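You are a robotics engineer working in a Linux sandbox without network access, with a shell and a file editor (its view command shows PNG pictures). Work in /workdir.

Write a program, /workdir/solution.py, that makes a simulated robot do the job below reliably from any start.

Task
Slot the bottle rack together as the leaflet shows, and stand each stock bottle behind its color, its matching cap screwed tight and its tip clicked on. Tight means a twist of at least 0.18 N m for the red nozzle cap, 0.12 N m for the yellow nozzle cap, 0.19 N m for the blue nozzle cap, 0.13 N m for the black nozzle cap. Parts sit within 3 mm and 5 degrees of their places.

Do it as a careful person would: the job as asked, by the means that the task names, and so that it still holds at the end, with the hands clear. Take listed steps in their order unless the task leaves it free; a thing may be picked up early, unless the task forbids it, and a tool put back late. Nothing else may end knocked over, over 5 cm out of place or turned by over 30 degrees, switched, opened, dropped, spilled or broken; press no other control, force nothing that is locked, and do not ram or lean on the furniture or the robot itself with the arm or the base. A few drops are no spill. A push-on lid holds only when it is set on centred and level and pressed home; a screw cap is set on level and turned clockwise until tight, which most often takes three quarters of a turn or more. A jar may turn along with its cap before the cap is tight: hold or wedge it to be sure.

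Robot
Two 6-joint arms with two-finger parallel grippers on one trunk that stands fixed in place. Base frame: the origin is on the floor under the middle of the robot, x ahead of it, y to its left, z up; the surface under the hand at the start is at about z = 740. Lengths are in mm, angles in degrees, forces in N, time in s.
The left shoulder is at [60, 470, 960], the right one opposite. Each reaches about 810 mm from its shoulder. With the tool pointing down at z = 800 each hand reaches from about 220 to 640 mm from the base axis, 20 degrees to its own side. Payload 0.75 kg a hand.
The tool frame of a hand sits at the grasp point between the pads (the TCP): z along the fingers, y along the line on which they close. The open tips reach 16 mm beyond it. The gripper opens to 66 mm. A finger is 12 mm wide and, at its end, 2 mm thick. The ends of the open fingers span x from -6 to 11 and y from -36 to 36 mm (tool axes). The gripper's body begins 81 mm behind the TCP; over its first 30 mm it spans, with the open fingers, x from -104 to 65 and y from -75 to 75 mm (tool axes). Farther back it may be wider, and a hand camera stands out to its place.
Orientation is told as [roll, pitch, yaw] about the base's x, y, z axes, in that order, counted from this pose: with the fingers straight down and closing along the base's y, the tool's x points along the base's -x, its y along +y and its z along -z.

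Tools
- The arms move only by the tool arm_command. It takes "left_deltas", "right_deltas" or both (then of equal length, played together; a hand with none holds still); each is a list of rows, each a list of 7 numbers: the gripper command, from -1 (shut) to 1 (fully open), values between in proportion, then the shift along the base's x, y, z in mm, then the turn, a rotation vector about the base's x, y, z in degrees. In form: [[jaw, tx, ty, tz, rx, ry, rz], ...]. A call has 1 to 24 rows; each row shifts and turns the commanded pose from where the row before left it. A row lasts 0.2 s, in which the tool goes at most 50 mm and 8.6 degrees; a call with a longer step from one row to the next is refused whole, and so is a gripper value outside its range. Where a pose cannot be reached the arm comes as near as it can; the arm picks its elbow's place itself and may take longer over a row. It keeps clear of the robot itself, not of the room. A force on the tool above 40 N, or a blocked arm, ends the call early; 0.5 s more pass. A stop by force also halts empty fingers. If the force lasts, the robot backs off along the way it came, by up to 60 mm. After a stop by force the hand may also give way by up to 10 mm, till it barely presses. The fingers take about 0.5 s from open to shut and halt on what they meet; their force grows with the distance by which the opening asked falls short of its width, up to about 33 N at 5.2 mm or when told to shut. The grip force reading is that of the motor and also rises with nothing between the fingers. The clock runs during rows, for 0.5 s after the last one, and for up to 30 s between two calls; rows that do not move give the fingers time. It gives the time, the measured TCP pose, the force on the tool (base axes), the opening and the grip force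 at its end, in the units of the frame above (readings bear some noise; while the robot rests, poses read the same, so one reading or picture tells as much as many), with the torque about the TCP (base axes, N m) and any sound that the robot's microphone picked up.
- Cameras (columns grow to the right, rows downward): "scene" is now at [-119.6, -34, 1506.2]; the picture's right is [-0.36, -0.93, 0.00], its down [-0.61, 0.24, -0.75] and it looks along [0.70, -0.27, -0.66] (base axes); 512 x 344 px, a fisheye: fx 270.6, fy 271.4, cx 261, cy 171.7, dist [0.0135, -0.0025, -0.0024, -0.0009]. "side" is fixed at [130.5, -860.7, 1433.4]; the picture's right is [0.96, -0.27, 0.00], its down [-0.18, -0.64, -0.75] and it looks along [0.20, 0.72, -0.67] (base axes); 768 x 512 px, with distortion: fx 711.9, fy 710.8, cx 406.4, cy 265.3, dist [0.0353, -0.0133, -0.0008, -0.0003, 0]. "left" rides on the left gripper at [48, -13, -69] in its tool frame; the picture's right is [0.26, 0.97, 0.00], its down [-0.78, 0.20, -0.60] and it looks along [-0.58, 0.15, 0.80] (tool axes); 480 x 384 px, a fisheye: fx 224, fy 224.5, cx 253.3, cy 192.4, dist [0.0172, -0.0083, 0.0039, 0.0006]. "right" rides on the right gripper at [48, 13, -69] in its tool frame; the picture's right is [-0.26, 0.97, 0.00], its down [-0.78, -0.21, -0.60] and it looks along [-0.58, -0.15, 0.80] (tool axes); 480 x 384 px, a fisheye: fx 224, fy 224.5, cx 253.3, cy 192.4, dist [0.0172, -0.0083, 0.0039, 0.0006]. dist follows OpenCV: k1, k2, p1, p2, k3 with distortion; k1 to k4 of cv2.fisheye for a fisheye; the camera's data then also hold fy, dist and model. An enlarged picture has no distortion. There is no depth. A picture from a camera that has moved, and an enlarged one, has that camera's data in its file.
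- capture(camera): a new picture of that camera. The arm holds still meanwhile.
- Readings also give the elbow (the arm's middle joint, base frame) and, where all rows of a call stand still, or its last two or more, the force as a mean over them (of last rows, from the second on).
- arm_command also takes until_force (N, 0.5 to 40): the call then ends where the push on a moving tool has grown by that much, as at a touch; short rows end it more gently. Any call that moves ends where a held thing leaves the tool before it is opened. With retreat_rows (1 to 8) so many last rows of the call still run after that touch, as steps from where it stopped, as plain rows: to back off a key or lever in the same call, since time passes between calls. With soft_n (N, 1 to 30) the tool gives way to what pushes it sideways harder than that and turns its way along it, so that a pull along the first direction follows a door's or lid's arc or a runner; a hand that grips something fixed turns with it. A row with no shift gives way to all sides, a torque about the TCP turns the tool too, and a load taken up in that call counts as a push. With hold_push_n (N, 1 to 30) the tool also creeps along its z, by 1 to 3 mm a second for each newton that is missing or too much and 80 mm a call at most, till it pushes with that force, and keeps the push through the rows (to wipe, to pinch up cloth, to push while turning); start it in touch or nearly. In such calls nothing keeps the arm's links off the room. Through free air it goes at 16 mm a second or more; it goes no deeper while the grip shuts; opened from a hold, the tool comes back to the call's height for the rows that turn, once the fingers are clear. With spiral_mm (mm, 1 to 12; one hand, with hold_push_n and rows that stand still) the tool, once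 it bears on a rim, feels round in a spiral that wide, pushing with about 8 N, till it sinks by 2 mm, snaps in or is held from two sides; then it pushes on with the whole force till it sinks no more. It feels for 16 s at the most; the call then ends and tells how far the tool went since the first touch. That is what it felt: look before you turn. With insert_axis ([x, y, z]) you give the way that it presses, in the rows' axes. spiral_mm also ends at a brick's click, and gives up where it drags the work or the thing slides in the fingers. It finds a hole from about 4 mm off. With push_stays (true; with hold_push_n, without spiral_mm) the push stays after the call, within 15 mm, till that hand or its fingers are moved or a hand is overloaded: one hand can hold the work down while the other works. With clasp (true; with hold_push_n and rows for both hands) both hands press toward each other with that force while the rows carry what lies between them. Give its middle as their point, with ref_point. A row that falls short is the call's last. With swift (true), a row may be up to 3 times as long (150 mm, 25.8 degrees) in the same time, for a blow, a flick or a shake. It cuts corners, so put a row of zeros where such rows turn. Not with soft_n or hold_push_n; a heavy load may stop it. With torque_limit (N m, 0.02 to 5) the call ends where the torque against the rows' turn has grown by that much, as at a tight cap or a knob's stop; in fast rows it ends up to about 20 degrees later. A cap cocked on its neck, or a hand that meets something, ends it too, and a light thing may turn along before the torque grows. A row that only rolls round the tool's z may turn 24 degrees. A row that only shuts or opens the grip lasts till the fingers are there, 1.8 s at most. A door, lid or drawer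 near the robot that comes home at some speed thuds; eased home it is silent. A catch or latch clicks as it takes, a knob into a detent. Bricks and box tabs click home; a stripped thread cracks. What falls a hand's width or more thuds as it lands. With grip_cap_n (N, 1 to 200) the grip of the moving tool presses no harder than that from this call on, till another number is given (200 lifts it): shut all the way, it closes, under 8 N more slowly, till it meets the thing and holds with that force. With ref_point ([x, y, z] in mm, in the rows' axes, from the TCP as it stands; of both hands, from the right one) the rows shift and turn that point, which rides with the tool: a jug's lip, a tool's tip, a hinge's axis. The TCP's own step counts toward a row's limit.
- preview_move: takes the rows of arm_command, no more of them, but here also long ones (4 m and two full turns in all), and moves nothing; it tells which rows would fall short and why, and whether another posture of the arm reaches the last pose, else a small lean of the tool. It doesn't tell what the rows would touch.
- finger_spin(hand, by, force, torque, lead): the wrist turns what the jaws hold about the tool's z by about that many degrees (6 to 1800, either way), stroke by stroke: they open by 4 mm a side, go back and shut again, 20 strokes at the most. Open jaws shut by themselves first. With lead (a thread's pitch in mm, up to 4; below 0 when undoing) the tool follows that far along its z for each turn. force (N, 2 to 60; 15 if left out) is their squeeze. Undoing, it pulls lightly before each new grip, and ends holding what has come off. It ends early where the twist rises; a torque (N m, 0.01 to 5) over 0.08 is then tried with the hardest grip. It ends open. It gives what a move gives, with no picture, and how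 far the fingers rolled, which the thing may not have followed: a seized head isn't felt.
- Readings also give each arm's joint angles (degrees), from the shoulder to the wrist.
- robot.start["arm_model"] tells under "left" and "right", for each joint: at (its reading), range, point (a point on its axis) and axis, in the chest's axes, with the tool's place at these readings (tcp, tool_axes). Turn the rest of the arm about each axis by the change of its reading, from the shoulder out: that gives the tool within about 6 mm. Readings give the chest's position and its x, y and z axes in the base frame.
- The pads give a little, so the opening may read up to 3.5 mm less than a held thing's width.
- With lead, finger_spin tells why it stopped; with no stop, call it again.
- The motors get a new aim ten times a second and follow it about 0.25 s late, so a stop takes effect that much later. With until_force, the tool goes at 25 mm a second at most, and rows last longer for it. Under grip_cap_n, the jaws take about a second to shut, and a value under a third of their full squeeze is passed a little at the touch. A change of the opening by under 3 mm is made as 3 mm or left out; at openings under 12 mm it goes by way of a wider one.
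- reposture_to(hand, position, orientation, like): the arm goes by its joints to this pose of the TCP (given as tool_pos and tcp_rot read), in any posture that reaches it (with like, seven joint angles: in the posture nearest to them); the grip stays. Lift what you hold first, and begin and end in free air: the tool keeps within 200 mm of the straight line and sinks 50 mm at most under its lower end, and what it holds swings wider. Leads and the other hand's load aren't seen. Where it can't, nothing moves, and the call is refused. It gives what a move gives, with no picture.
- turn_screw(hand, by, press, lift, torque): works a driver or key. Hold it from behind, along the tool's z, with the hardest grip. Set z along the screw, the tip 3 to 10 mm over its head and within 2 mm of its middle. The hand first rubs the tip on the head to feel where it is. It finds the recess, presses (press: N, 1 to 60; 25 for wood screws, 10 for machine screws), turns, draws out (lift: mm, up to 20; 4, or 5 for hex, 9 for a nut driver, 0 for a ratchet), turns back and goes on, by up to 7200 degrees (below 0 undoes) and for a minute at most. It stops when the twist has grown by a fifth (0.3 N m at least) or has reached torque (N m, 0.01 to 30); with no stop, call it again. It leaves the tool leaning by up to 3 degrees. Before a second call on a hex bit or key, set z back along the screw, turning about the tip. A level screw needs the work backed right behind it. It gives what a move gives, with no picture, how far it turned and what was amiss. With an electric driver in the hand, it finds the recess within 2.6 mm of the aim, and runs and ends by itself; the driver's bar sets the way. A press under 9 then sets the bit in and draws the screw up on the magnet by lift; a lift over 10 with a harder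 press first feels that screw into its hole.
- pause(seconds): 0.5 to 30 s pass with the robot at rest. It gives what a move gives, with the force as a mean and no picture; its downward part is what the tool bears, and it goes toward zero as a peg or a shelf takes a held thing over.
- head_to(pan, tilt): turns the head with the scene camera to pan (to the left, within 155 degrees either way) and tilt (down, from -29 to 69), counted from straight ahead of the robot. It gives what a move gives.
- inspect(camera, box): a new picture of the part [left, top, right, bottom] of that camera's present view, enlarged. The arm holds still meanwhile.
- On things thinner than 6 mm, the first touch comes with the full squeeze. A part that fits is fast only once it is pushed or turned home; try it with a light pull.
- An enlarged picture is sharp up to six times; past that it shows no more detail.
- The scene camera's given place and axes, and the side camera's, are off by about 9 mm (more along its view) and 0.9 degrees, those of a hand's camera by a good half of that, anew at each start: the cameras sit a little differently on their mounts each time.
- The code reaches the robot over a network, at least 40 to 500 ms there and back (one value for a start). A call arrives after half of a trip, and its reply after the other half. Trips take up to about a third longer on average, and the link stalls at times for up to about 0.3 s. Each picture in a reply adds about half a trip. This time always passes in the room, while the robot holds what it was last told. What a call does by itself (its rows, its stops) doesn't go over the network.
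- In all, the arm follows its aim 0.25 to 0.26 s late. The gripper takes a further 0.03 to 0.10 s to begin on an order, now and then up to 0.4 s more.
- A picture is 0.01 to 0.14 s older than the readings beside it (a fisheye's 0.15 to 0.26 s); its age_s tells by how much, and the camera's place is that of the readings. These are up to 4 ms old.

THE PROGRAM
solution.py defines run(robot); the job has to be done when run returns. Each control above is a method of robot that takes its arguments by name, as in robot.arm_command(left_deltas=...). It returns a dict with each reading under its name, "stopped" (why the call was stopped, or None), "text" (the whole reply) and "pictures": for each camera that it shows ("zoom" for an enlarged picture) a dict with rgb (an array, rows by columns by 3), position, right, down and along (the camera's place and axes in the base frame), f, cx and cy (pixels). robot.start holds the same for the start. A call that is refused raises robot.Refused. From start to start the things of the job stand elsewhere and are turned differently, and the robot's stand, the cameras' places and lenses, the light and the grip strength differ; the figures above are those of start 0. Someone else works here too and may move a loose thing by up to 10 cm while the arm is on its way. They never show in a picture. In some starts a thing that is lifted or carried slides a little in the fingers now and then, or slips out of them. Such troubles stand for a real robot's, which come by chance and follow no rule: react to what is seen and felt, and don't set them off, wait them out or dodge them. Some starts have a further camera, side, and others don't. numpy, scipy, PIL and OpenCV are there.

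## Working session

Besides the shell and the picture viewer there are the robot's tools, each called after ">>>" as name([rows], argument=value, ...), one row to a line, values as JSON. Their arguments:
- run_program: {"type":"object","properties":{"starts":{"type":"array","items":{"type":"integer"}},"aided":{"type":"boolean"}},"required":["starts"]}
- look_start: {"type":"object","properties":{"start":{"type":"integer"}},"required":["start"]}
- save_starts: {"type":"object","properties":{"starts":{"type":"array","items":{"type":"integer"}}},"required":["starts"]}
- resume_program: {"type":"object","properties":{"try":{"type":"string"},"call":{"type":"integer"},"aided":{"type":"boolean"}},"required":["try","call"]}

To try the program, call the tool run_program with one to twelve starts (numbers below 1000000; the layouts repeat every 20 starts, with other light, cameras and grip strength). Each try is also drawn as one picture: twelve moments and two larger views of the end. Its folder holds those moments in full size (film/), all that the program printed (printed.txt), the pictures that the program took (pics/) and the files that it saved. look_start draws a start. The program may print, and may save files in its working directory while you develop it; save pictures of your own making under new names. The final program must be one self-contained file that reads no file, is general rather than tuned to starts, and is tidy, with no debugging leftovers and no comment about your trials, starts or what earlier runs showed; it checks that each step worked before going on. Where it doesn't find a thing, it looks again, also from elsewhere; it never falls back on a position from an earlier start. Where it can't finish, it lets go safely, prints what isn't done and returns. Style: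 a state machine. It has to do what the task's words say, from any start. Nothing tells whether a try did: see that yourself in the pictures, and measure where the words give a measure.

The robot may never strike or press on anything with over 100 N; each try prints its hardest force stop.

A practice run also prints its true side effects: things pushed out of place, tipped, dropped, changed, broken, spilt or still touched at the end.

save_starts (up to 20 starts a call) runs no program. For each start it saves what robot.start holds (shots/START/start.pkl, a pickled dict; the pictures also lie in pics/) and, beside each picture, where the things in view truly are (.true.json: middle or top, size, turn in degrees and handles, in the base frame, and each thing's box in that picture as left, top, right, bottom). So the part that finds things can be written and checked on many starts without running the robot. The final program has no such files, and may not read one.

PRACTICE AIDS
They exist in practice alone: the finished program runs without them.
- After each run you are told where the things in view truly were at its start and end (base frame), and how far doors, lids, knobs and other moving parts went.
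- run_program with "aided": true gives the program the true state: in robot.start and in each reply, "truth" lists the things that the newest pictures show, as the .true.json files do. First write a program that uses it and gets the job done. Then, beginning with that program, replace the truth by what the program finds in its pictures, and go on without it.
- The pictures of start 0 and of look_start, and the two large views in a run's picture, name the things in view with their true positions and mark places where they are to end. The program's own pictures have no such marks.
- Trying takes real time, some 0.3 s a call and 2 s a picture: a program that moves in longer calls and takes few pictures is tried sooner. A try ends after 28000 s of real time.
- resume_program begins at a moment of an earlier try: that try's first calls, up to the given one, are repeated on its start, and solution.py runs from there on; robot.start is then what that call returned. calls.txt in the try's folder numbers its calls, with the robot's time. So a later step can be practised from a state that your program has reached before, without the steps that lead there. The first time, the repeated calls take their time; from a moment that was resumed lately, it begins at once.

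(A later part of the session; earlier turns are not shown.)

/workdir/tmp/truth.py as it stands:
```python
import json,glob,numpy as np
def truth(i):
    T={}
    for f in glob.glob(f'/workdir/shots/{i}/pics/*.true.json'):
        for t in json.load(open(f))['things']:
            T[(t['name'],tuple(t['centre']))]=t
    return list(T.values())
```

```bash
cd /workdir && cat src/c_vision.py src/d_arm.py
```

```text
# ---------------------------------------------------------------- pictures

class View:
    """One picture with its lens; T is the camera's place as the robot reports it."""

    def __init__(self, picture, cast=(0.0, 0.0)):
        self.rgb = np.ascontiguousarray(picture["rgb"])
        self.height, self.width = self.rgb.shape[:2]
        u, _, vt = np.linalg.svd(np.c_[picture["right"], picture["down"], picture["along"]])
        self.T = pose(picture["position"], u @ vt)
        self.focal = vec(picture["f"], picture.get("fy", picture["f"]))
        self.centre = vec(picture["cx"], picture["cy"])
        self.fisheye = picture.get("model") == "fisheye"
        self.dist = np.array(picture["dist"], float) if self.fisheye else None
        smooth = cv2.GaussianBlur(self.rgb.astype(np.float32), (0, 0), 0.6)
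        red, green, blue = np.moveaxis(np.log(smooth + 8), 2, 0)
        light = (red + green + blue) / 3
        self.level = float(np.percentile(light[::3, ::3], 90))
        self.features = np.dstack([red - green - cast[0], blue - green - cast[1], light - self.level]).astype(np.float32)
        self.tones = smooth

    def bent(self, theta):
        s = theta * theta
        k = self.dist
        return theta * (1 + s * (k[0] + s * (k[1] + s * (k[2] + s * k[3]))))

    def project(self, P):
        """Pixels of points given in the camera's frame."""
        if self.fisheye:
            r = np.hypot(P[..., 0], P[..., 1]) + 1e-9
            scale = self.bent(np.minimum(np.arctan2(r, P[..., 2]), 1.5)) / r
        else:
            scale = 1 / np.maximum(P[..., 2], 1e-3)
        return P[..., :2] * scale[..., None] * self.focal + self.centre

    def rays(self, uv):
        xy = (np.asarray(uv, float) - self.centre) / self.focal
        r = np.hypot(xy[..., 0], xy[..., 1]) + 1e-9
        theta = np.arctan(r)
        if self.fisheye:
            theta = r.copy()
            for _ in range(4):
                theta += r - self.bent(theta)
        return np.concatenate([xy * (np.sin(theta) / r)[..., None], np.cos(theta)[..., None]], -1)

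    def shows(self, uv, margin=3):
        inside = (uv[..., 0] >= margin) & (uv[..., 0] < self.width - margin)
        inside &= (uv[..., 1] >= margin) & (uv[..., 1] < self.height - margin)
        if self.fisheye and self.width < 500:
            inside &= np.linalg.norm(uv - self.centre, axis=-1) < 228 - margin
        return inside

    def sample(self, image, uv):
        grid = uv.reshape(-1, uv.shape[-2], 2).astype(np.float32)
        out = cv2.remap(image, grid[..., 0], grid[..., 1], cv2.INTER_LINEAR, borderMode=cv2.BORDER_REPLICATE)
        return out.reshape(*uv.shape[:-1], -1)

    @property
    def odds(self):
        if not hasattr(self, "_odds"):
            self._odds = material_odds(self.features, self.tones > 246)
        return self._odds

    def odds_at(self, uv, material):
        u = np.clip(np.rint(uv[..., 0]).astype(int), 0, self.width - 1)
        v = np.clip(np.rint(uv[..., 1]).astype(int), 0, self.height - 1)
        return self.odds[v, u, material]


# Mean and spread of each material in log(red/green), log(blue/green) and log brightness.
PALETTE = np.array([
    [0.20, -0.33, -0.30, 0.09, 0.13, 0.40],
    [0.40, -0.22, -1.10, 0.12, 0.13, 0.40],
    [1.15, 0.00, -0.95, 0.35, 0.18, 0.50],
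    [0.20, -1.40, -0.70, 0.15, 0.50, 0.50],
    [-0.55, 0.70, -0.80, 0.25, 0.30, 0.50],
    [0.00, 0.00, -1.70, 0.10, 0.10, 0.45],
    [0.01, -0.02, -0.15, 0.04, 0.06, 0.35],
    [-0.08, 0.07, -0.35, 0.04, 0.05, 0.30]], np.float32)


def material_odds(features, burnt):
    """For each pixel, the chance of each material; a burnt-out channel gives only a bound."""
    out = np.empty(features.shape[:2] + (len(PALETTE),), np.float32)
    glare = np.nonzero(burnt.any(-1))
    red, green, blue = burnt[glare].T
    may_be_higher, may_be_lower = np.c_[red, blue, red & False], np.c_[green, green, red | True]
    for k, row in enumerate(PALETTE):
        miss = (features - row[:3]) / row[3:]
        out[..., k] = (1 + (miss ** 2).sum(-1) / 6) ** -4.5 / row[3:].prod()
        miss = miss[glare]
        miss = np.where(np.where(miss < 0, may_be_higher, may_be_lower), 0.3 * miss, miss)
        out[..., k][glare] = (1 + (miss ** 2).sum(-1) / 6) ** -4.5 * (1.0 if k in (PINE, WHITE) else 0.1)
    return out / out.sum(-1, keepdims=True)


def colour_cast(picture):
    """The camera's tint, taken from the bright, nearly grey pixels."""
    view = View(picture)
    a, b, light = view.features[view.tones.max(-1) < 250].T
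    bright = light > np.percentile(light, 80)
    tint = vec(0.03, -0.05)
    for reach in (0.2, 0.12, 0.06):
        grey = bright & (np.hypot(a - tint[0], b - tint[1]) < reach)
        if grey.sum() > 50:
            tint = vec(np.median(a[grey]), np.median(b[grey]))
    return tint


# ---------------------------------------------------------------- fitting models to pictures

class Body:
    """Rigidly joined shapes at the pose T. `spread` is the doubt about that pose, in mm and
    degrees along the base axes, or None for a body that only hides others."""

    def __init__(self, parts, T, spread=None, rides=False):
        self.parts = parts if isinstance(parts, list) else [(parts, np.eye(4))]
        self.T, self.rides = T.copy(), rides
        self.spread = None if spread is None else np.array(spread, float)
        self.seen, self.agreement, self.doubt = 0, 0.0, None


def trace(bodies, eye, rays):
    """Distance, material, normal and body index of what each ray meets first."""
    depth, material = np.full(len(rays), np.inf), np.full(len(rays), OPEN)
    normal, owner = np.zeros((len(rays), 3)), np.full(len(rays), -1)
    for index, body in enumerate(bodies):
        for shape, place in body.parts:
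            T = body.T @ place
            to_middle = apply(T, shape.middle) - eye
            gap = to_middle @ to_middle - shape.radius ** 2
            near = np.flatnonzero(rays @ to_middle > math.sqrt(gap)) if gap > 0 else np.arange(len(rays))
            if len(near):
                t, m, n = shape.cast(apply(inv(T), eye), rays[near] @ T[:3, :3])
                first = t < depth[near]
                hit = near[first]
                depth[hit], material[hit], normal[hit], owner[hit] = t[first], m[first], n[first] @ T[:3, :3].T, index
    return depth, material, normal, owner


def visible_edges(view, camera, bodies, index, spacing=4.0, most=700):
    """Points of a body's edges that the view shows, with the materials on their two sides."""
    body, eye, to_camera = bodies[index], camera[:3, 3], inv(camera)
    points, tangents = [], []
    for shape, place in body.parts:
        T = body.T @ place
        p, t = shape.outline(apply(inv(T), eye))
        points.append(apply(T, p))
        tangents.append(t @ T[:3, :3].T)
    P, tangent = np.vstack(points), np.vstack(tangents)
    local = apply(to_camera, P)
    uv = view.project(local)
    along = view.project(apply(to_camera, P + tangent)) - uv
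    length = np.linalg.norm(along, axis=1) + 1e-9
    share = np.minimum(length / spacing, 1) * view.shows(uv) * (local[:, 2] > 5)
    share *= min(1, 2 * most / max(share.sum(), 1))
    keep = np.flatnonzero(np.diff(np.floor(np.r_[0, np.cumsum(share)])) > 0)
    P, uv = P[keep], uv[keep]
    across = np.c_[-along[keep, 1], along[keep, 0]] / length[keep, None]
    distance = np.linalg.norm(P - eye, axis=1)
    reach = np.maximum(1.3, 0.75 * view.focal[0] / distance)[:, None]
    rays = view.rays(np.vstack([uv - reach * across, uv + reach * across])) @ camera[:3, :3].T
    depth, material, normal, owner = (a.reshape(2, len(P), *a.shape[1:]) for a in trace(bodies, eye, rays))
    on_body = (owner == index) & (np.abs(depth - distance) < 12)
    clear = (depth > distance - 1.5) | (on_body & (depth > distance - 6))
    crease = (material[0] != material[1]) | ((normal[0] * normal[1]).sum(-1) < 0.6)
    ends = rays.reshape(2, len(P), 3) * np.minimum(depth, 1e4)[..., None]
    crease |= (np.abs(((ends[0] - ends[1]) * normal).sum(-1)) > 1.5).any(0)
    glancing = (material == WALNUT) & (np.abs((normal * rays.reshape(2, len(P), 3)).sum(-1)) < 0.22)
    material[glancing] = SHEEN
    good = (on_body & ~glancing).any(0) & clear.all(0) & crease
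    return {"local": apply(inv(body.T), P[good]), "across": across[good], "material": material[:, good],
            "rise": normal[1, good, 2] - normal[0, good, 2]}


def edge_evidence(view, uv, edges, reach):
    """How much each offset along the normals looks like the expected edge."""
    across, (left, right) = edges["across"], edges["material"]
    offsets = np.arange(-reach - 3, reach + 3.5)
    line = uv[:, None] + offsets[:, None] * across[:, None]
    sideways = across[:, None, ::-1] * (1, -1)
    tones = sum(view.sample(view.tones, line + k * sideways) for k in (-1, 0, 1)) / 3
    change = (tones[:, 4:-2] - tones[:, 2:-4]) / ((tones[:, 5:-1] + tones[:, 1:-5]) / 2 + 12)
    light = change.mean(-1)
    strength = np.sqrt(light ** 2 + 2.0 * ((change - light[..., None]) ** 2).sum(-1))
    steep = np.linalg.norm(tones[:, 4:-2] - tones[:, 2:-4], axis=-1)

    def fits(own, other):
        chance = view.odds_at(line, np.minimum(np.where(own == OPEN, other, own), TABLE)[:, None])
        return np.where((own == SHEEN)[:, None], 0.7, np.where((own == OPEN)[:, None], 1 - chance, chance))

    before, after = fits(left, right), fits(right, left)
    sides = (0.06 + (before[:, :-6] + before[:, 1:-5]) / 2) * (0.06 + (after[:, 6:] + after[:, 5:-1]) / 2)
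    same = (left == right)[:, None]
    wrong_way = same & (np.abs(edges["rise"]) > 0.6)[:, None] & (light * edges["rise"][:, None] < 0)
    score = sides * np.where(wrong_way, 0.3, 1.0) * strength / (strength + 0.12) * np.where(same, 0.7, 1.0)
    peak = np.zeros_like(steep, bool)
    peak[:, 1:-1] = (steep[:, 1:-1] >= steep[:, :-2]) & (steep[:, 1:-1] > steep[:, 2:])
    peak &= (strength > 0.03) & view.shows(line[:, 3:-3], 2)
    curve = np.ones_like(steep)
    curve[:, 1:-1] = 2 * steep[:, 1:-1] - steep[:, :-2] - steep[:, 2:]
    place = offsets[3:-3] + np.gradient(steep, axis=1) / np.maximum(curve, 1e-6)
    return np.where(peak, score, 0.0), np.where(peak, place, 0.0)


def skew_rows(gradient, arm):
    """Derivative of gradient . dP for a shift (mm) and a turn (degrees) with lever `arm`."""
    return np.c_[gradient, np.radians(np.cross(arm, gradient))]


def nudged(T, step, pivot):
    R = turn(step[3:])
    return pose(pivot + R @ (T[:3, 3] - pivot) + step[:3], R @ T[:3, :3])


def deviation(T, reference):
    return np.r_[T[:3, 3] - reference[:3, 3], rotvec(T[:3, :3] @ reference[:3, :3].T)]


def refine(views, camera, bodies, doubt=None, reaches=(8, 4, 2.5), anchors=None, noise=1.0):
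    """Moves the camera and the free bodies until their edges lie on those in the views. `doubt` is the
    covariance of the camera, or of the camera and all free bodies. Returns the camera's pose and the
    new covariance of all of them; each free body gets its pose and a verdict."""
    free = [k for k, body in enumerate(bodies) if body.spread is not None]
    anchors = list(anchors or [camera] + [bodies[k].T for k in free])
    size = 6 * (len(free) + 1)
    prior = np.diag(np.concatenate([np.full(6, 1e-3)] + [bodies[k].spread for k in free]) ** 2)
    if doubt is not None:
        prior[:len(doubt), :len(doubt)] = doubt
    prior = np.linalg.inv(prior)
    normal = prior
    for reach in reaches:
        found = []
        for k in free:
            bodies[k].seen, bodies[k].agreement = 0, 0.0
        for view in views:
            zoom = max(1.0, view.focal[0] / 400) if len(views) > 1 else 1.0
            for slot, k in enumerate(free, 1):
                edges = visible_edges(view, camera, bodies, k)
                if len(edges["local"]):
                    uv = view.project(apply(inv(camera) @ bodies[k].T, edges["local"]))
                    found.append((view, zoom, slot, edges, uv, *edge_evidence(view, uv, edges, math.ceil(reach * zoom) + 1)))
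        for width in reach * vec(0.6, 0.45, 0.3, 0.25):
            normal = prior.copy()
            poses = [camera] + [bodies[k].T for k in free]
            offset = np.concatenate([deviation(T, anchor) for T, anchor in zip(poses, anchors)])
            pull = -prior @ offset
            verdicts = []
            for view, zoom, slot, edges, uv, score, place in found:
                body, across = bodies[free[slot - 1]], edges["across"]
                P = apply(body.T, edges["local"])
                local = apply(inv(camera), P)
                now = view.project(local)
                miss = place - ((now - uv) * across).sum(1)[:, None]
                weight = score * np.exp(-0.5 * (miss / (width * zoom)) ** 2)
                rows, best = np.arange(len(P)), weight.argmax(1)
                miss, trust = miss[rows, best], weight[rows, best] / (weight.sum(1) + 0.08)
                verdicts.append((body, len(P), ((np.abs(miss) < 1.5 * zoom) & (score[rows, best] > 0.1)).sum()))
                gradient = np.stack([((view.project(local + 0.01 * e) - now) * across).sum(1) for e in np.eye(3)], 1)
                gradient = gradient @ camera[:3, :3].T / 0.01
                J = np.zeros((len(P), size))
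                J[:, 6 * slot:6 * slot + 6] = skew_rows(gradient, P - body.T[:3, 3])
                if not body.rides:
                    J[:, :6] = -skew_rows(gradient, P - camera[:3, 3])
                w = trust / (noise * zoom * max(1.0, width)) ** 2
                normal += (J.T * w) @ J
                pull += (J.T * w) @ miss
            step = np.linalg.solve(normal, pull)
            for slot, k in enumerate(free, 1):
                bodies[k].T = nudged(bodies[k].T, step[6 * slot:6 * slot + 6], bodies[k].T[:3, 3])
            moved = nudged(camera, step[:6], camera[:3, 3])
            carry = moved @ inv(camera)
            for k, body in enumerate(bodies):
                if body.rides:
                    body.T = carry @ body.T
                    if k in free:
                        anchors[free.index(k) + 1] = carry @ anchors[free.index(k) + 1]
            camera = moved
        for body, count, matched in verdicts:
            body.agreement = (body.agreement * body.seen + matched) / (body.seen + count)
            body.seen += count
    covariance = np.linalg.inv(normal)
    for slot, k in enumerate(free, 1):
        bodies[k].doubt = covariance[6 * slot:6 * slot + 6, 6 * slot:6 * slot + 6]
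    return camera, covariance


def patches(view, camera, bodies, indices, count=260):
    """Points just inside the outlines of some bodies (sign 1) and just outside (sign -1)."""
    points, materials, signs = [], [], []
    for k in indices:
        edges = visible_edges(view, camera, bodies, k)
        P = apply(bodies[k].T, edges["local"])
        if not len(P):
            continue
        uv, distance = view.project(apply(inv(camera), P)), np.linalg.norm(P - camera[:3, 3], axis=1)
        scale = np.maximum(view.focal[0] / distance, 1.0)[:, None]
        for side in (-1, 1):
            for mm in (1.5, 5.0):
                rays = view.rays(uv + side * mm * scale * edges["across"]) @ camera[:3, :3].T
                depth, material, _, owner = trace(bodies, camera[:3, 3], rays)
                own = edges["material"][int(side < 0)]
                inside = (owner == k) & (material != WHITE)
                outside = (owner < 0) & (own < WHITE)
                use = inside | outside
                points.append((camera[:3, 3] + rays * np.where(inside, depth, distance)[:, None])[use])
                materials.append(np.where(inside, material, own)[use])
                signs.append(np.where(inside, 1.0, -1.0)[use])
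    if not points or not sum(map(len, points)):
        return np.zeros((0, 3)), np.zeros(0, int), np.zeros(0)
    points, materials, signs = np.vstack(points), np.concatenate(materials), np.concatenate(signs)
    keep = np.random.default_rng(0).permutation(len(points))[:count]
    return points[keep], materials[keep], signs[keep]


def search(view, camera, marks, pivot, doubt, rounds=5, tries=900):
    """The shift and turn about `pivot`, drawn from the covariance `doubt`, that best lays the
    marks on their colours; and the share of marks that then agree."""
    points, materials, signs = marks
    if len(points) < 8:
        return np.zeros(6), 0.0
    rng = np.random.default_rng(1)
    weights = np.where(signs > 0, 1 / max((signs > 0).sum(), 1), -1 / max((signs < 0).sum(), 1))
    root, inverse = np.linalg.cholesky(doubt), np.linalg.inv(doubt)
    parents, scale = np.zeros((1, 6)), 1.0
    for _ in range(rounds):
        steps = parents[rng.integers(len(parents), size=tries)] + scale * rng.standard_normal((tries, 6)) @ root.T
        steps[:len(parents)] = parents
        R = Rotation.from_rotvec(steps[:, 3:], degrees=True).as_matrix()
        moved = (points - pivot) @ R.transpose(0, 2, 1) + (pivot + steps[:, None, :3] - camera[:3, 3])
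        uv = view.project((moved @ camera[:3, :3]).astype(np.float32))
        agree = np.where(view.shows(uv, 0), view.odds_at(uv, materials), 0.3) @ weights
        order = np.argsort(-agree + 0.004 * ((steps @ inverse) * steps).sum(1))
        parents, scale = steps[order[:10]], scale * 0.45
    return parents[0], float(agree[order[0]])


# ---------------------------------------------------------------- arms

FULL_OPENING = 66.0
ROW_MM, ROW_DEG, ROWS = 49.0, 8.5, 24
FRICTION = vec(0.24, 0.71, 0.44, 0.12, 0.13, 0.33)
SAG = vec(0.0, -1.1, -0.65, 0.0, 0.0, 0.0)
# What the readings may be off by: six joint offsets, shift and tilt of the shoulder, the camera's seat.
ARM_DOUBT = vec(0.8, 0.7, 0.6, 2.5, 1.5, 2.5, 3, 3, 4, 0.5, 0.5, 4, 4, 4.5, 0.4, 0.4, 0.4)


class Trouble(Exception):
    """A step did not work out; the state machine decides what to do next."""


class Link:
    """The robot's controls, with the newest readings and the sounds heard."""

    def __init__(self, robot):
        self.robot, self.reading = robot, robot.start

    def call(self, control, **arguments):
        try:
            reply = getattr(self.robot, control)(**arguments)
        except self.robot.Refused as refusal:
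            raise Trouble(f"{control} was refused: {refusal}")
        if "left_tool_pos" in reply:
            self.reading = reply
        return reply


class Arm:
    """One arm. Poses are true ones: the readings corrected by `error`, which the cameras calibrate."""

    def __init__(self, link, name):
        start = link.robot.start
        self.link, self.name = link, name
        self.chain = Chain(start["arm_model"][name], vec(*start["chest position"]))
        self.mount = inv(read_pose(start, name)) @ View(start["pictures"][name]).T
        self.cast = colour_cast(start["pictures"][name])
        self.error, self.doubt = np.zeros(len(ARM_DOUBT)), ARM_DOUBT
        self.jaw, self.held, self.grip = 1.0, None, None
        self.sag, self.way = SAG.copy(), np.zeros(6)
        self.aim = self.q + self.sag

    @property
    def q(self):
        joints = read_joints(self.link.reading, self.name)
        exact = self.chain.solve(read_pose(self.link.reading, self.name), joints)
        return exact if exact is not None and np.abs(exact - joints).max() < 2 else joints

    def read(self, what):
        return self.link.reading[f"{self.name}_{what}"]

    def footing(self, error):
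        return nudged(np.eye(4), np.r_[error[6:11], 0], self.chain.shoulder)

    def tool(self, q=None, error=None):
        error = self.error if error is None else error
        return self.footing(error) @ self.chain.forward((self.q if q is None else q) + error[:6])

    def eye(self, error=None):
        """The camera in the tool's frame."""
        return nudged(self.mount, (self.error if error is None else error)[11:], self.mount[:3, 3])

    def camera(self, view, error=None):
        return self.tool(error=error) @ self.eye(error)

    def solve(self, T, near=None):
        q = self.chain.solve(inv(self.footing(self.error)) @ T, near)
        return None if q is None else q - self.error[:6]

    def comfortable(self, q):
        """Clear of the joints' limits, of a stretched elbow and of a straight wrist."""
        return (q is not None and self.chain.crook + 16 < q[2] < 160 and q[1] < 66 and abs(q[3]) < 80
                and 12 < abs(q[4]) and -98 < q[4] < 120 and abs(q[5]) < 170)

    def rows(self, aims):
        rows, now = [], self.chain.forward(self.aim)
        for aim in aims:
            then = self.chain.forward(aim)
            step = deviation(then, now)
            n = int(max(np.linalg.norm(step[:3]) / ROW_MM, np.linalg.norm(step[3:]) / ROW_DEG)) + 1
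            rows += [[float(self.jaw), *map(float, step / n)]] * n
            now = then
        return rows

    def send(self, aims, **options):
        """Plays the joint aims. Returns why the arm stopped early, or None."""
        rows = self.rows(aims)
        calls = math.ceil(len(rows) / ROWS)
        for k in range(calls):
            part = rows[k * len(rows) // calls:(k + 1) * len(rows) // calls]
            stopped = self.link.call("arm_command", **{self.name + "_deltas": part}, **options)["stopped"]
            if stopped:
                self.lose_track()
                return stopped
        self.aim = aims[-1]
        return None

    def lose_track(self):
        """After a stop, the arm aims at where it stands."""
        self.aim, self.way = self.q, np.zeros(6)

    def follow(self, path, learn=True, **options):
        """Goes through the joint angles of the path, leading each joint by its sag and friction."""
        aims, aim, last, way = [], self.aim, self.q, self.way
        for q in path:
            moves = np.abs(q - last) > 0.03
            way = np.where(moves, np.sign(q - last), way)
            aim = np.where(moves, q + self.sag + way * FRICTION, aim)
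            last = np.where(moves, q, last)
            aims.append(aim)
        before = self.q
        stopped = self.send(aims, **options)
        if not stopped:
            self.way = way
            if learn:
                driven = np.abs(last - before) > 0.03
                self.sag = self.sag + np.where(driven, 0.6, 0.0) * np.clip(last - self.q, -1, 1)
        return stopped

    def line(self, start, end, near, pace=40.0):
        """Joint angles along a straight line, in steps of at most `pace`; None where the arm can't."""
        swing = rotvec(end[:3, :3] @ start[:3, :3].T)
        ahead = [unit(T[:3, 1] * (1, 1, 0) + 1e-9) for T in (start, end)]
        short = wrap(heading(ahead[1]) - heading(ahead[0])) if np.linalg.norm(swing) > 30 else 0.0
        for about_z in (short, short - math.copysign(360, short)):
            tilt = rotvec(rot_z(-about_z) @ end[:3, :3] @ start[:3, :3].T)
            shift = end[:3, 3] - start[:3, 3]
            n = int(max(np.linalg.norm(shift) / pace, (abs(about_z) + np.linalg.norm(tilt)) / 8.0)) + 1
            path, q = [], near
            for share in np.arange(1, n + 1) / n:
                T = pose(start[:3, 3] + shift * share, rot_z(about_z * share) @ turn(tilt * share) @ start[:3, :3])
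                before, q = q, self.solve(T, q)
                if q is None or np.abs(q - before).max() > 40 or abs(q[5]) > 173:
                    break
                path.append(q)
            else:
                return path
        return None

    def route(self, poses, pace=40.0):
        path, start, near = [], self.tool(), self.q
        for end in poses:
            leg = self.line(start, end, near, pace)
            if leg is None:
                return None
            path, start, near = path + leg, end, leg[-1]
        return path

    def move(self, *poses, pace=40.0, **options):
        """Straight lines through the poses."""
        path = self.route(poses, pace)
        if path is None:
            raise Trouble(f"the {self.name} arm can't get to {poses[-1][:3, 3].round()}")
        return self.follow(path + path[-1:], **options)

    def settle(self, T, within=0.5, point=(0, 0, 0), tries=6):
        """Corrects until `point` of the tool is that near its place, seen from above. Returns the miss."""
        for attempt in range(tries + 1):
            now = self.tool()
            miss = apply(T, point) - apply(now, point)
            twist = rotvec(T[:3, :3] @ now[:3, :3].T)
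            if attempt == tries or (np.hypot(*miss[:2]) < within and abs(miss[2]) < 1 + 2 * within
                                    and np.abs(twist).max() < 0.3 + within):
                return miss
            J = self.chain.jacobian(self.q)
            J[:3] += np.radians(np.cross(J[3:].T, now[:3, :3] @ vec(*point))).T
            weight = vec(1, 1, 0.3, 0.6, 0.6, 1.0)
            stiff = vec(1.5, 2.0, 1.5, 0.3, 0.3, 0.3) * (np.linalg.norm(miss) < 2.5)
            A = np.vstack([J * weight[:, None], np.diag(stiff)])
            step = np.linalg.lstsq(A, np.r_[np.r_[miss, twist] * weight, np.zeros(6)], rcond=None)[0]
            self.follow([self.q + step])

    def set_opening(self, opening, **options):
        self.jaw = float(np.clip(2 * opening / FULL_OPENING - 1, -1, 1))
        return self.send([self.aim], **options)

    def repost(self, T):
        """Goes to T by the joints, which also tells exactly where the arm aims."""
        aim = self.solve(T) + SAG
        target = self.chain.forward(aim)
        self.link.call("reposture_to", hand=self.name, position=target[:3, 3].tolist(),
                       orientation=pose_angles(target).tolist(), like=np.insert(aim, 2, 0.0).tolist())
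        self.aim, self.sag, self.way = aim, SAG.copy(), np.zeros(6)

    def picture(self):
        return View(self.link.call("capture", camera=self.name)["pictures"][self.name], self.cast)

    def fingers(self):
        return Body(fingers_shape(round(max(self.read("opening"), 0.5)), 1.0), self.tool(), rides=True)


class Head:
    """The scene camera."""

    def __init__(self, link):
        self.link, self.cast = link, colour_cast(link.robot.start["pictures"]["scene"])
        self.error, self.doubt = np.zeros(6), vec(6, 6, 10, 0.7, 0.7, 0.7)
        self.whole = None

    def camera(self, view, error=None):
        return view.T @ nudged(np.eye(4), self.error if error is None else error, np.zeros(3))

    def picture(self):
        self.whole = View(self.link.call("capture", camera="scene")["pictures"]["scene"], self.cast)
        return self.whole

    def closeup(self, point, size):
        """An enlarged picture of `size` mm about the point."""
        view = self.whole
        local = apply(inv(self.camera(view)), point)
        half = min(size / 2 * view.focal[0] / np.linalg.norm(local), view.height / 2)
        u, v = np.clip(view.project(local), half, (view.width - half, view.height - half))
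        box = [int(u - half), int(v - half), int(u + half), int(v + half)]
        return View(self.link.call("inspect", camera="scene", box=box)["pictures"]["zoom"], self.cast)
```

```bash
cd /workdir && cat src/e_world.py exp/lib1.py exp/e7.py tmp/env.py
```

```text
# ---------------------------------------------------------------- what stands where

TABLE_TOP, MAT_TOP = 740.0, 748.0
PLANAR = [0, 1, 5]
CAMERA_SLACK = np.diag(vec(0.5, 0.5, 0.5, 0.15, 0.15, 0.15) ** 2)


def upright(T, z):
    return pose((T[0, 3], T[1, 3], z), rot_z(heading(T[:3, 0])))


def covariance(spread, R=np.eye(3)):
    """The covariance, in the base axes, of a pose whose spreads lie along the axes R."""
    axes = block_diag(R, R)
    return axes @ np.diag(np.square(spread)) @ axes.T


class Thing:
    """A part of the job. It stands by itself at `own`, or sits on a host at `seat`."""

    def __init__(self, kind, colour, shape, T):
        self.kind, self.colour, self.shape = kind, colour, shape
        self.name = f"{colour} {kind}" if colour else kind
        self.own, self.floor = T, T[2, 3]
        self.host, self.seat, self.riders = None, None, []
        self.round = isinstance(shape, Turned)

    @property
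    def T(self):
        return self.own if self.host is None else self.host.T @ self.seat

    def mount(self, host, seat):
        self.unmount()
        self.host, self.seat = host, seat
        host.riders.append(self)

    def unmount(self):
        if self.host is not None:
            self.own = self.T
            self.host.riders.remove(self)
            self.host = None

    def parts(self):
        """Its shape and those of all that it carries."""
        return [(self.shape, np.eye(4))] + [(shape, rider.seat @ place) for rider in self.riders for shape, place in rider.parts()]


def in_sight(view, camera, T, shape, farthest=1500.0):
    local = apply(inv(camera) @ T, shape.middle)
    distance = np.linalg.norm(local)
    slack = 0.6 * shape.radius * view.focal[0] / max(distance, 1.0)
    return local[2] > -shape.radius and distance < farthest and bool(view.shows(view.project(local), -slack))


def matched(bodies):
    return sum(body.seen * (body.agreement - 0.4) for body in bodies if body.spread is not None)


class Survey:
    """A Kalman filter over the errors of arms and head and the places of the untouched things."""

    def __init__(self, eyes, things):
        self.blocks, spreads = {}, []
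        for owner in eyes + things:
            spread = owner.doubt if owner in eyes else vec(30, 30, 0.01 if owner.round else 6)
            self.blocks[owner] = np.arange(len(spread)) + sum(map(len, spreads))
            spreads.append(spread)
        self.P = np.diag(np.concatenate(spreads) ** 2)

    def correct(self, H, S, offset, posterior):
        gain = self.P @ H.T @ np.linalg.inv(S)
        step = gain @ offset
        self.P = self.P - gain @ (S - posterior) @ gain.T
        for owner, block in self.blocks.items():
            if isinstance(owner, Thing):
                owner.own = pose(owner.own[:3, 3] + (*step[block][:2], 0), rot_z(step[block][2]) @ owner.own[:3, :3])
            else:
                owner.error = owner.error + step[block]

    def seat_camera(self, arm, view):
        """Finds how the camera sits on the hand, from the outline of the open fingers."""
        block, expected = self.blocks[arm][11:], arm.eye()
        H = np.eye(len(self.P))[block]
        S = H @ self.P @ H.T + 1e-3 * np.eye(6)
        fingers = Body(fingers_shape(round(arm.read("opening"), 1)), np.eye(4), np.full(6, 0.01))
        step, _ = search(view, expected, patches(view, expected, [fingers], [0]), expected[:3, 3], S, rounds=6)
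        camera = inv(nudged(np.eye(4), step, expected[:3, 3])) @ expected
        camera, posterior = refine([view], camera, [fingers], S, (6, 3, 2), [expected, np.eye(4)], noise=1.5)
        if fingers.agreement < 0.5:
            return False
        self.correct(H, S, deviation(camera, expected), posterior[:6, :6])
        return True

    def absorb(self, eye, view, things, farthest=1500.0):
        """Takes in one picture. Returns the things that it confirmed."""
        expected = eye.camera(view)
        around = [thing for thing in things if in_sight(view, expected, thing.T, thing.shape)]
        marks = [thing for thing in around if thing in self.blocks and in_sight(view, expected, thing.T, thing.shape, farthest)]
        lever = np.stack([deviation(eye.camera(view, eye.error + 0.01 * e), expected) / 0.01 for e in np.eye(len(eye.error))], 1)
        starts = [expected]
        while marks:
            H = np.zeros((6 * len(marks) + 6, len(self.P)))
            H[:6, self.blocks[eye]] = lever
            for slot, thing in enumerate(marks, 1):
                H[6 * slot + np.array(PLANAR), self.blocks[thing]] = 1
            S = H @ self.P @ H.T + block_diag(CAMERA_SLACK, *[covariance(footing_spread(thing, 0.3, 0.2)) for thing in marks])

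            def scene(camera):
                bodies = [Body(thing.shape, thing.T, np.ones(6) if thing in marks else None) for thing in marks + [t for t in around if t not in marks]]
                if isinstance(eye, Arm):
                    bodies.append(eye.fingers())
                    bodies[-1].T = camera @ inv(expected) @ bodies[-1].T
                return bodies

            if len(starts) == 1:
                spread = S[:6, :6] + np.diag([S[6, 6], S[7, 7], 1, 0, 0, 0]).clip(0, 150)
                step, _ = search(view, expected, patches(view, expected, scene(expected), range(len(marks))), expected[:3, 3], spread, rounds=7)
                starts.append(inv(nudged(np.eye(4), step, expected[:3, 3])) @ expected)
            fits = []
            for start in starts:
                bodies = scene(start)
                fits.append((bodies, *refine([view], start, bodies, S, (10, 6, 4, 2.5), [expected] + [t.T for t in marks], noise=2.0)))
            bodies, camera, posterior = max(fits, key=lambda fit: matched(fit[0]))
            good = [thing for thing, body in zip(marks, bodies) if body.seen >= 8 and body.agreement > 0.6]
            if len(good) == len(marks):
                offset = np.concatenate([deviation(camera, expected)] + [deviation(b.T, t.T) for t, b in zip(marks, bodies)])
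                if offset @ np.linalg.solve(S, offset) > 60 + 8 * len(marks):
                    return []
                self.correct(H, S, offset, posterior)
                return marks
            marks, starts = good, [camera, expected]
        return []


def footing_spread(thing, shift, twist):
    """How far a standing thing may be from where it is thought to be."""
    return vec(shift, shift, 0.5, 0.3, 0.3, 0.01 if thing.round else twist)
import pickle,time
np.set_printoptions(precision=2,suppress=True,linewidth=200)
def truth_things(start):
    out=[]
    for t in start['truth']:
        n=t['name']; x,y,z=t['centre']; c=n.split()[0]
        if 'base' in n: out.append(Thing('base',None,BASE,pose((x,y,740),rot_z(t['yaw']))))
        elif 'rail' in n: out.append(Thing('rail',None,RAIL,pose((x,y,748),rot_z(t['yaw']))))
        elif 'divider' in n: out.append(Thing('divider',None,DIVIDER,pose((x,y,748),rot_z(t['yaw']+90))))
        elif 'bottle' in n: out.append(Thing('bottle',c,BOTTLE[c],pose((x,y,748))))
        elif 'cap' in n: out.append(Thing('cap',c,CAP[c],pose((x,y,748))))
        elif 'tip' in n and z>756: out.append(Thing('tip',c,TIP[c],pose((x,y,748))))
    return out
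LOG=[]
def look(arm,target,things,shift=2.0,tag='',hs=(1.5,.3,1.5,.5,1.5,.5)):
    view=arm.picture(); exp=arm.camera(view); tool=arm.tool()
    bodies=[Body(target.parts(),upright(target.T,target.floor),np.ones(6))]; D=[CAMERA_SLACK*2,covariance(footing_spread(target,shift,shift/2))]
    if arm.held: bodies.append(Body(arm.held.shape,tool@arm.grip,np.ones(6),rides=True)); D.append(covariance(hs,tool[:3,:3]))
    bodies+=[Body(t.parts(),t.T) for t in things if t is not target and t is not arm.held and t.host is None and in_sight(view,exp,t.T,t.shape,400)]+[arm.fingers()]
    cam,cov=refine([view],exp,bodies,block_diag(*D),(10,6,4,2.5))
    LOG.append((tag,view.rgb,dict(view.__dict__,features=None,tones=None,_odds=None),cam,[(b.T,b.spread is not None) for b in bodies]))
    if len(LOG)%3==0: cv2.imwrite('o%02d_%s.png'%(len(LOG),tag),overlay(view,cam,bodies))
    old=target.T; target.own=exp@inv(cam)@bodies[0].T; s='%s %s ag %.2f n%d moved %s'%(tag,target.name,bodies[0].agreement,bodies[0].seen,deviation(target.T,old))
    if arm.held: g=arm.eye()@inv(cam)@bodies[1].T; s+=' | held ag %.2f n%d d %s sd %s'%(bodies[1].agreement,bodies[1].seen,deviation(g,arm.grip),np.sqrt(np.diag(bodies[1].doubt))); arm.grip=g
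    print(s); return bodies
def overlay(view,camera,bodies,k=2):
    im=cv2.resize(view.rgb[:,:,::-1],None,fx=k,fy=k,interpolation=cv2.INTER_CUBIC)
    for i,b in enumerate(bodies):
        if b.spread is None: continue
        e=visible_edges(view,camera,bodies,i)
        if not len(e['local']): continue
        uv=view.project(apply(inv(camera)@b.T,e['local']))
        sc,pl=edge_evidence(view,uv,e,3); ok=((sc>0.1)&(abs(pl)<1.5)).any(1)
        for (u,v),o in zip((uv+.5)*k-.5,ok): cv2.circle(im,(int(round(u)),int(round(v))),1,(0,255,0) if o else (255,0,255),-1)
    return im
def calibrate(sv,arm,things,c,views):
    az=heading(c-arm.chain.shoulder)
    for k,(yaw,lean,to) in enumerate(views):
        R=rot_z(az+to)@rot_y(-lean)@rot_z(yaw-to)@DOWN
        T=pose(vec(c[0],c[1],900)-R[:,0]*30-vec(*R[:2,2],0)*110,R)
        if not arm.comfortable(arm.solve(T)): print('skip',yaw); continue
        arm.move(T); v=arm.picture()
        if k==0: print('seat',sv.seat_camera(arm,v))
        print(len(sv.absorb(arm,v,things,380)),arm.error,np.sqrt(np.diag(sv.P))[sv.blocks[arm]][:6])
def say(r): return ' / '.join(l for l in r['text'].split('\n') if not l.startswith(('left','right','chest','head','clock')))
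def peck(L,base,things,seat,gates,pt,tag):
    at=lambda h,o=(0,0,0): base.T@seat@pose((o[0],o[1],h),rot_z(o[2]))@inv(L.grip)
    def state(): e=inv(base.T@seat)@L.tool()@L.grip; return np.r_[apply(e,pt)-pt,rotvec(e[:3,:3])]
    rng=np.random.default_rng(0); n=0
    for gate,deep in gates:
        if state()[2]>gate+6: L.move(at(gate+3.5),pace=4); print(' free',state(),L.read('force'))
        for k in range(14):
            o=rng.normal(size=3)*(.5,.5,.4)*(k>1)
            if k%3==2: look(L,base,things,shift=1,tag=tag)
            if k: L.move(at(gate+2,o),pace=4)
            L.move(at(gate-deep-2,o),pace=2.5,learn=False); s=state(); print(' peck',gate,k,s,L.read('force'),say(L.link.reading))
            if s[2]<gate-deep+.5: break
        else: return False
    return True
def carry(L,d,grip,things,op=26):
    L.jaw=op/33-1; G=d.T@inv(grip); L.move(pose((*L.tool()[:2,3],max(900,L.tool()[2,3])),L.tool()[:3,:3]),shifted(G,UP*90),shifted(G,UP*35)); look(L,d,things,shift=3,tag='pre')
    G=upright(d.T,d.T[2,3])@inv(grip); L.move(G,pace=15); print(L.settle(G,.7)); L.set_opening(0); print('opening',L.read('opening'),L.read('grip_force'))
    L.held,L.grip=d,inv(L.tool())@d.T; L.grip=pose(L.grip[:3,3]*(1,0,1),grip[:3,:3]); L.move(shifted(L.tool(),UP*15),pace=5)
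def rack(link,L,R,things,sv,cam_side):
    base=[t for t in things if t.kind=='base'][0]; divs=sorted([t for t in things if t.kind=='divider'],key=lambda t:t.T[0,3]); rail=[t for t in things if t.kind=='rail'][0]
    L.repost(pose((330,200,950),tool_rotation(-30)))
    calibrate(sv,L,things,base.T[:3,3],[(0,0,0),(-110,0,0),(0,25,60),(0,25,-60)])
    calibrate(sv,L,things,np.mean([d.T[:3,3] for d in divs],0),[(70,0,0)])
    for k,d in enumerate(divs+[rail]):
        for sg in (cam_side,-cam_side):
            if k<5: grip=inv(pose((sg*(-FINGER_MIDDLE+6),0,DIVIDER_HEIGHT-6),rot_z(90+sg*90)@DOWN)); seat=pose((STATIONS[k],0,GROOVE_FLOOR),rot_z(90))
            else: grip=inv(pose((sg*(-FINGER_MIDDLE+22),0,RAIL_HEIGHT-6),rot_z(90+sg*90)@DOWN)); seat=pose((0,-HALF_SPAN,FLOOR_TOP))
            if L.comfortable(L.solve(d.T@inv(grip))) and L.comfortable(L.solve(base.T@seat@inv(grip))): break
        else: print('no grip',k); continue
        print('PART',k,'camera at',sg,link.reading['clock'])
        carry(L,d,grip,things); at=lambda h: shifted(base.T@seat,UP*h)@inv(L.grip)
        L.move(shifted(L.tool(),UP*70),at(85),at(64)); look(L,base,things,tag='hover')
        ok=peck(L,base,things,seat,[(53,4),(27.3,5),(3,2)] if k<5 else [(50,4),(25.5,5),(2,1)],vec(HALF_SPAN*(k<5),0,0),'peck')
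        look(L,base,things,tag='home'); print('OK',ok,deviation(L.tool()@L.grip,base.T@seat))
        L.move(L.tool()); L.set_opening(20); L.held=None; d.mount(base,seat); L.move(shifted(L.tool(),UP*60),pace=15)
        if not ok: break
def press_test(link,L):
    L.jaw=-1; out=[]
    for p in ((260,150),(480,130)):
        T=pose((*p,790),tool_rotation(-30)); L.repost(shifted(T,UP*100)); L.move(T); L.move(shifted(T,-UP*27),pace=5); q0=L.q; a0=L.aim.copy(); J=L.chain.jacobian(q0)
        for dz in list(range(0,27,3))+list(range(21,-1,-6)):
            st=L.move(shifted(T,-UP*(27+dz)),pace=5,learn=False); out.append((L.aim.copy(),L.q,L.read('force'),L.read('ft_torque'),L.read('mean force') if 'left_mean force' in link.reading else None)); print(dz,L.aim-L.q,L.tool()[:3,3],L.read('force'),L.read('ft_torque'),st)
            if st: break
        L.move(T)
    pickle.dump(out,open('press.pkl','wb'))
def cap_test(link,R,things,sv):
    g=lambda n:[t for t in things if t.name==n][0]
    R.repost(pose((300,-300,950),tool_rotation(20)))
    calibrate(sv,R,things,g('red cap').T[:3,3]+(40,0,0),[(0,0,0),(-110,0,0),(0,25,60),(0,25,-60),(100,0,0)])
    for colour,bottle,push in (('yellow','yellow',10),('red','red',25)):
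        cap,b=g(colour+' cap'),g(bottle+' bottle'); az=heading(b.T[:3,3]-R.chain.shoulder)
        cap.own=pose(cap.T[:3,3],rot_z(az+120)); grip=inv(pose((1.5,0,FINGER_END+1.5),DOWN))
        carry(R,cap,grip,things,op=48); R.grip=pose(R.grip[:3,3]*(1,0,1),R.grip[:3,:3])
        at=lambda h: pose(b.T[:3,3]+UP*(BOTTLE_HEIGHT+h),rot_z(az+120))@inv(R.grip)
        R.move(shifted(R.tool(),UP*120),at(25)); look(R,b,things,tag='hover',hs=(1.5,.3,1,1,1,.01)); R.move(at(4),pace=5); look(R,b,things,tag='near',hs=(1.5,.3,1,1,1,.01))
        def state(): e=R.tool()@R.grip; return np.r_[e[:3,3]-b.T[:3,3]-UP*BOTTLE_HEIGHT,e[:2,2]*57.3,R.q[5]]
        R.settle(at(3),.5,R.grip[:3,3])
        for h in (0,-3,-6,-9,-12): R.move(at(h),pace=3,learn=False); print(h,state(),R.read('force'),say(link.reading))
        look(R,b,things,tag='on',hs=(1.5,.3,1,1,1,.01))
        for stroke in range(3):
            for k in range(8):
                r=link.call('arm_command',right_deltas=[[-1,0,0,0,0,0,-7.5]]*4,hold_push_n=push); print(' turn',state(),R.read('force'),R.read('ft_torque'),say(r))
            R.picture(); r=link.call('arm_command',right_deltas=[[.3,0,0,0,0,0,0]]+[[.3,0,0,0,0,0,20]]*12+[[-1,0,0,0,0,0,0]]*3); print('back',state(),R.read('force'),R.read('opening'),say(r)); R.picture()
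        R.lose_track(); R.set_opening(48); R.held=None; R.move(shifted(R.tool(),UP*50)); R.repost(shifted(R.tool(),UP*5)); R.picture()
def run(robot):
    link=Link(robot); L=Arm(link,'left'); R=Arm(link,'right'); things=truth_things(robot.start); y=[t for t in things if t.kind=='base'][0].T[1,3]
    sv=Survey([L,R],things); sv.P[34:,34:]/=16
    if y>100: R.repost(pose((270,-620,1060),tool_rotation(0))); rack(link,L,R,things,sv,-1 if y<190 else 1)
    else: L.repost(pose((270,620,1060),tool_rotation(0))); cap_test(link,R,things,sv); R.repost(pose((270,-620,1060),tool_rotation(0))); link.call('arm_command',left_deltas=[[-1,0,0,0,0,0,0]]); press_test(link,L)
import sys,pickle,glob,time,os; sys.path.insert(0,'/workdir/tmp')
for f in sorted(glob.glob('/workdir/src/[a-y]_*.py')): exec(compile(open(f).read(),f,'exec'))
exec(open('/workdir/tmp/draw.py').read())
from sheet import sheet
from truth import truth
np.set_printoptions(precision=2,suppress=True,linewidth=200)
```

```bash
cd /workdir && cat tmp/draw.py tmp/sheet.py tmp/truth.py && ls shots/0 shots/0/pics && cat shots/0/pics/*scene.true.json | head -c 3000; ls runs/013_start13 runs/013_start13/pics | head -60
```

```text
def overlay(view,camera,bodies,k=2,crop=None,col=None):
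    im=cv2.resize(view.rgb[:,:,::-1],None,fx=k,fy=k,interpolation=cv2.INTER_CUBIC)
    for i,b in enumerate(bodies):
        if b.spread is None: continue
        e=visible_edges(view,camera,bodies,i)
        if not len(e['local']): continue
        uv=view.project(apply(inv(camera)@b.T,e['local']))
        sc,pl=edge_evidence(view,uv,e,3); ok=((sc>0.1)&(abs(pl)<1.5)).any(1)
        for (u,v),o in zip((uv+.5)*k-.5,ok): cv2.circle(im,(int(round(u)),int(round(v))),1,(0,255,0) if o else (255,0,255),-1)
    return im
def ortho(view,camera,T,origin,ex,ey,xr,yr,k=6,tick=10):
    xs=np.arange(xr[0],xr[1],1/k); ys=np.arange(yr[1],yr[0],-1/k)
    P=np.array(origin,float)+xs[None,:,None]*np.array(ex,float)+ys[:,None,None]*np.array(ey,float)
    uv=view.project(apply(inv(camera)@T,P)).astype(np.float32)
    im=cv2.remap(view.rgb[:,:,::-1].copy(),uv[...,0],uv[...,1],cv2.INTER_CUBIC)
    for x in np.arange(math.ceil(xr[0]/tick)*tick,xr[1],tick):
        for y in np.arange(math.ceil(yr[0]/tick)*tick,yr[1],tick):
            u,v=int((x-xr[0])*k),int((yr[1]-y)*k); cv2.circle(im,(u,v),1,(0,255,0),-1)
        cv2.putText(im,'%g'%x,(u-8,10),0,0.35,(0,255,0),1)
    for y in np.arange(math.ceil(yr[0]/tick)*tick,yr[1],tick): cv2.putText(im,'%g'%y,(0,int((yr[1]-y)*k)+3),0,0.35,(0,255,0),1)
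    return im
import json
def load(path):
    p=json.load(open(path[:-4]+'.json')); p['rgb']=cv2.imread(path)[:,:,::-1].copy(); return p
def fitdims(make,params,steps,cases,rounds=3):
    """cases: list of (view,camera,T list). make(params)->list of shapes"""
    def total(par,keep=False):
        S=make(**par); tot=0;n=0
        for c in cases:
            v,cam,Ts,occ=c
            bs=[Body(S,T,[.01]*6 if len(Ts)==1 else [1,1,.01,.01,.01,1]) for T in Ts]+occ
            cam,_=refine([v],cam,bs,np.diag([10,10,10,3,3,3.])**2,reaches=(3,))
            if keep: c[1]=cam; c[2]=[b.T for b in bs[:len(Ts)]]
            for i in range(len(Ts)):
                e=visible_edges(v,cam,bs,i,spacing=3,most=3000)
                if not len(e['local']): continue
                sc,pl=edge_evidence(v,v.project(apply(inv(cam)@bs[i].T,e['local'])),e,4)
                tot+=(sc*np.exp(-.5*(pl/1.0)**2)).max(1).sum()-0.12*len(sc); n+=len(sc)
        return tot
    best=total(params,True)
    for r in range(rounds):
        for k,st in steps.items():
            for sg in (1,-1):
                moved=False
                while True:
                    p=dict(params); p[k]+=sg*st/2**r; t=total(p)
                    if t>best: params=p; best=t; total(p,True); moved=True
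                    else: break
                if moved: break
        print(round(best,1),{k:round(v,2) for k,v in params.items()},flush=True)
    return params
import sys,cv2,numpy as np
def sheet(paths,out,cols,scale=1.0,labels=None):
    ims=[cv2.imread(p) if isinstance(p,str) else p for p in paths]
    h=max(i.shape[0] for i in ims if i is not None);w=max(i.shape[1] for i in ims if i is not None)
    rows=(len(ims)+cols-1)//cols
    S=np.zeros((rows*h,cols*w,3),np.uint8)
    for k,i in enumerate(ims):
        if i is None: continue
        r,c=divmod(k,cols);S[r*h:r*h+i.shape[0],c*w:c*w+i.shape[1]]=i
        cv2.putText(S,str(labels[k]) if labels else str(k),(c*w+5,r*h+20),0,0.6,(0,255,0),2)
    if scale!=1: S=cv2.resize(S,None,fx=scale,fy=scale,interpolation=cv2.INTER_AREA if scale<1 else cv2.INTER_CUBIC)
    cv2.imwrite(out,S)
if __name__=='__main__':
    sheet(sys.argv[4:],sys.argv[1],int(sys.argv[2]),float(sys.argv[3]),[p.split('/')[-1][:14] for p in sys.argv[4:]])
import json,glob,numpy as np
def truth(i):
    T={}
    for f in glob.glob(f'/workdir/shots/{i}/pics/*.true.json'):
        for t in json.load(open(f))['things']:
            T[(t['name'],tuple(t['centre']))]=t
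    return list(T.values())
shots/0:
pics
start.pkl

shots/0/pics:
000_left.json
000_left.png
000_left.true.json
000_right.json
000_right.png
000_right.true.json
000_scene.json
000_scene.png
000_scene.true.json
000_side.json
000_side.png
000_side.true.json
{"time_s": 0.0, "things": [{"name": "bottle rack base", "centre": [397.0, -34.0, 771.0], "size": [264.0, 96.0, 62.0], "yaw": -54.0, "tilt": 0, "foot_top_z": [740.0, 802.0], "box": [167, 207, 243, 287]}, {"name": "labeled front rail", "centre": [409.0, 375.0, 773.0], "size": [264.0, 6.0, 50.0], "yaw": 1.0, "tilt": 0, "foot_top_z": [748.0, 798.0], "box": [79, 234, 105, 309]}, {"name": "slotted divider", "centre": [336.0, 303.0, 774.0], "size": [6.0, 88.0, 53.0], "yaw": -89.0, "tilt": 0, "foot_top_z": [748.0, 801.0], "box": [103, 268, 118, 300]}, {"name": "slotted divider", "centre": [337.0, 248.0, 774.0], "size": [6.0, 88.0, 53.0], "yaw": -89.0, "tilt": 0, "foot_top_z": [748.0, 801.0], "box": [120, 264, 131, 296]}, {"name": "slotted divider", "centre": [338.0, 193.0, 774.0], "size": [6.0, 88.0, 53.0], "yaw": -89.0, "tilt": 0, "foot_top_z": [748.0, 801.0], "box": [137, 259, 147, 292]}, {"name": "slotted divider", "centre": [486.0, 282.0, 774.0], "size": [6.0, 88.0, 53.0], "yaw": -89.0, "tilt": 0, "foot_top_z": [748.0, 801.0], "box": [110, 231, 120, 260]}, {"name": "slotted divider", "centre": [488.0, 227.0, 774.0], "size": [6.0, 88.0, 53.0], "yaw": -89.0, "tilt": 0, "foot_top_z": [748.0, 801.0], "box": [125, 228, 133, 256]}, {"name": "red stock bottle", "centre": [500.0, -289.0, 801.0], "size": [47.0, 47.0, 106.0], "yaw": -85.0, "tilt": 0, "foot_top_z": [748.0, 854.0], "box": [260, 182, 274, 210]}, {"name": "yellow stock bottle", "centre": [415.0, -297.0, 801.0], "size": [47.0, 47.0, 106.0], "yaw": -85.0, "tilt": 0, "foot_top_z":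 [748.0, 854.0], "box": [271, 199, 285, 226]}, {"name": "blue stock bottle", "centre": [509.0, -388.0, 801.0], "size": [47.0, 47.0, 106.0], "yaw": -85.0, "tilt": 0, "foot_top_z": [748.0, 854.0], "box": [284, 174, 298, 201]}, {"name": "black stock bottle", "centre": [422.0, -387.0, 801.0], "size": [47.0, 47.0, 106.0], "yaw": 175.0, "tilt": 0, "foot_top_z": [748.0, 854.0], "box": [293, 190, 308, 217]}, {"name": "red nozzle cap", "centre": [322.0, -325.0, 765.0], "size": [33.0, 33.0, 34.0], "yaw": -85.0, "tilt": 0, "foot_top_z": [748.0, 782.0], "box": [291, 232, 301, 243]}, {"name": "red nozzle tip", "centre": [254.0, -452.0, 757.0], "size": [13.0, 13.0, 19.0], "yaw": -85.0, "tilt": 0, "foot_top_z": [748.0, 767.0]}, {"name": "yellow nozzle cap", "centre": [333.0, -445.0, 765.0], "size": [33.0, 33.0, 34.0], "yaw": -85.0, "tilt": 0, "foot_top_z": [748.0, 782.0], "box": [321, 219, 331, 229]}, {"name": "yellow nozzle tip", "centre": [248.0, -392.0, 757.0], "size": [13.0, 13.0, 19.0], "yaw": -85.0, "tilt": 0, "foot_top_z": [748.0, 767.0]}, {"name": "blue nozzle cap", "centre": [317.0, -265.0, 765.0], "size": [33.0, 33.0, 34.0], "yaw": -85.0, "tilt": 0, "foot_top_z": [748.0, 782.0], "box": [276, 240, 286, 249]}]}runs/013_start13:
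calls.txt
film
film.png
o03_near.png
o06_hover.png
pics
press.pkl
printed.txt
solution.py

runs/013_start13/pics:
000_left.json
000_left.png
000_right.json
000_right.png
000_scene.json
000_scene.png
000_side.json
000_side.png
005_right.json
005_right.png
008_right.json
008_right.png
011_right.json
011_right.png
013_right.json
013_right.png
016_right.json
016_right.png
018_right.json
018_right.png
026_right.json
026_right.png
028_right.json
028_right.png
038_right.json
038_right.png
049_right.json
049_right.png
052_right.json
052_right.png
064_right.json
064_right.png
067_right.json
067_right.png
078_right.json
078_right.png
080_right.json
080_right.png
085_right.json
085_right.png
088_right.json
088_right.png
098_right.json
098_right.png
101_right.json
101_right.png
109_right.json
109_right.png
```

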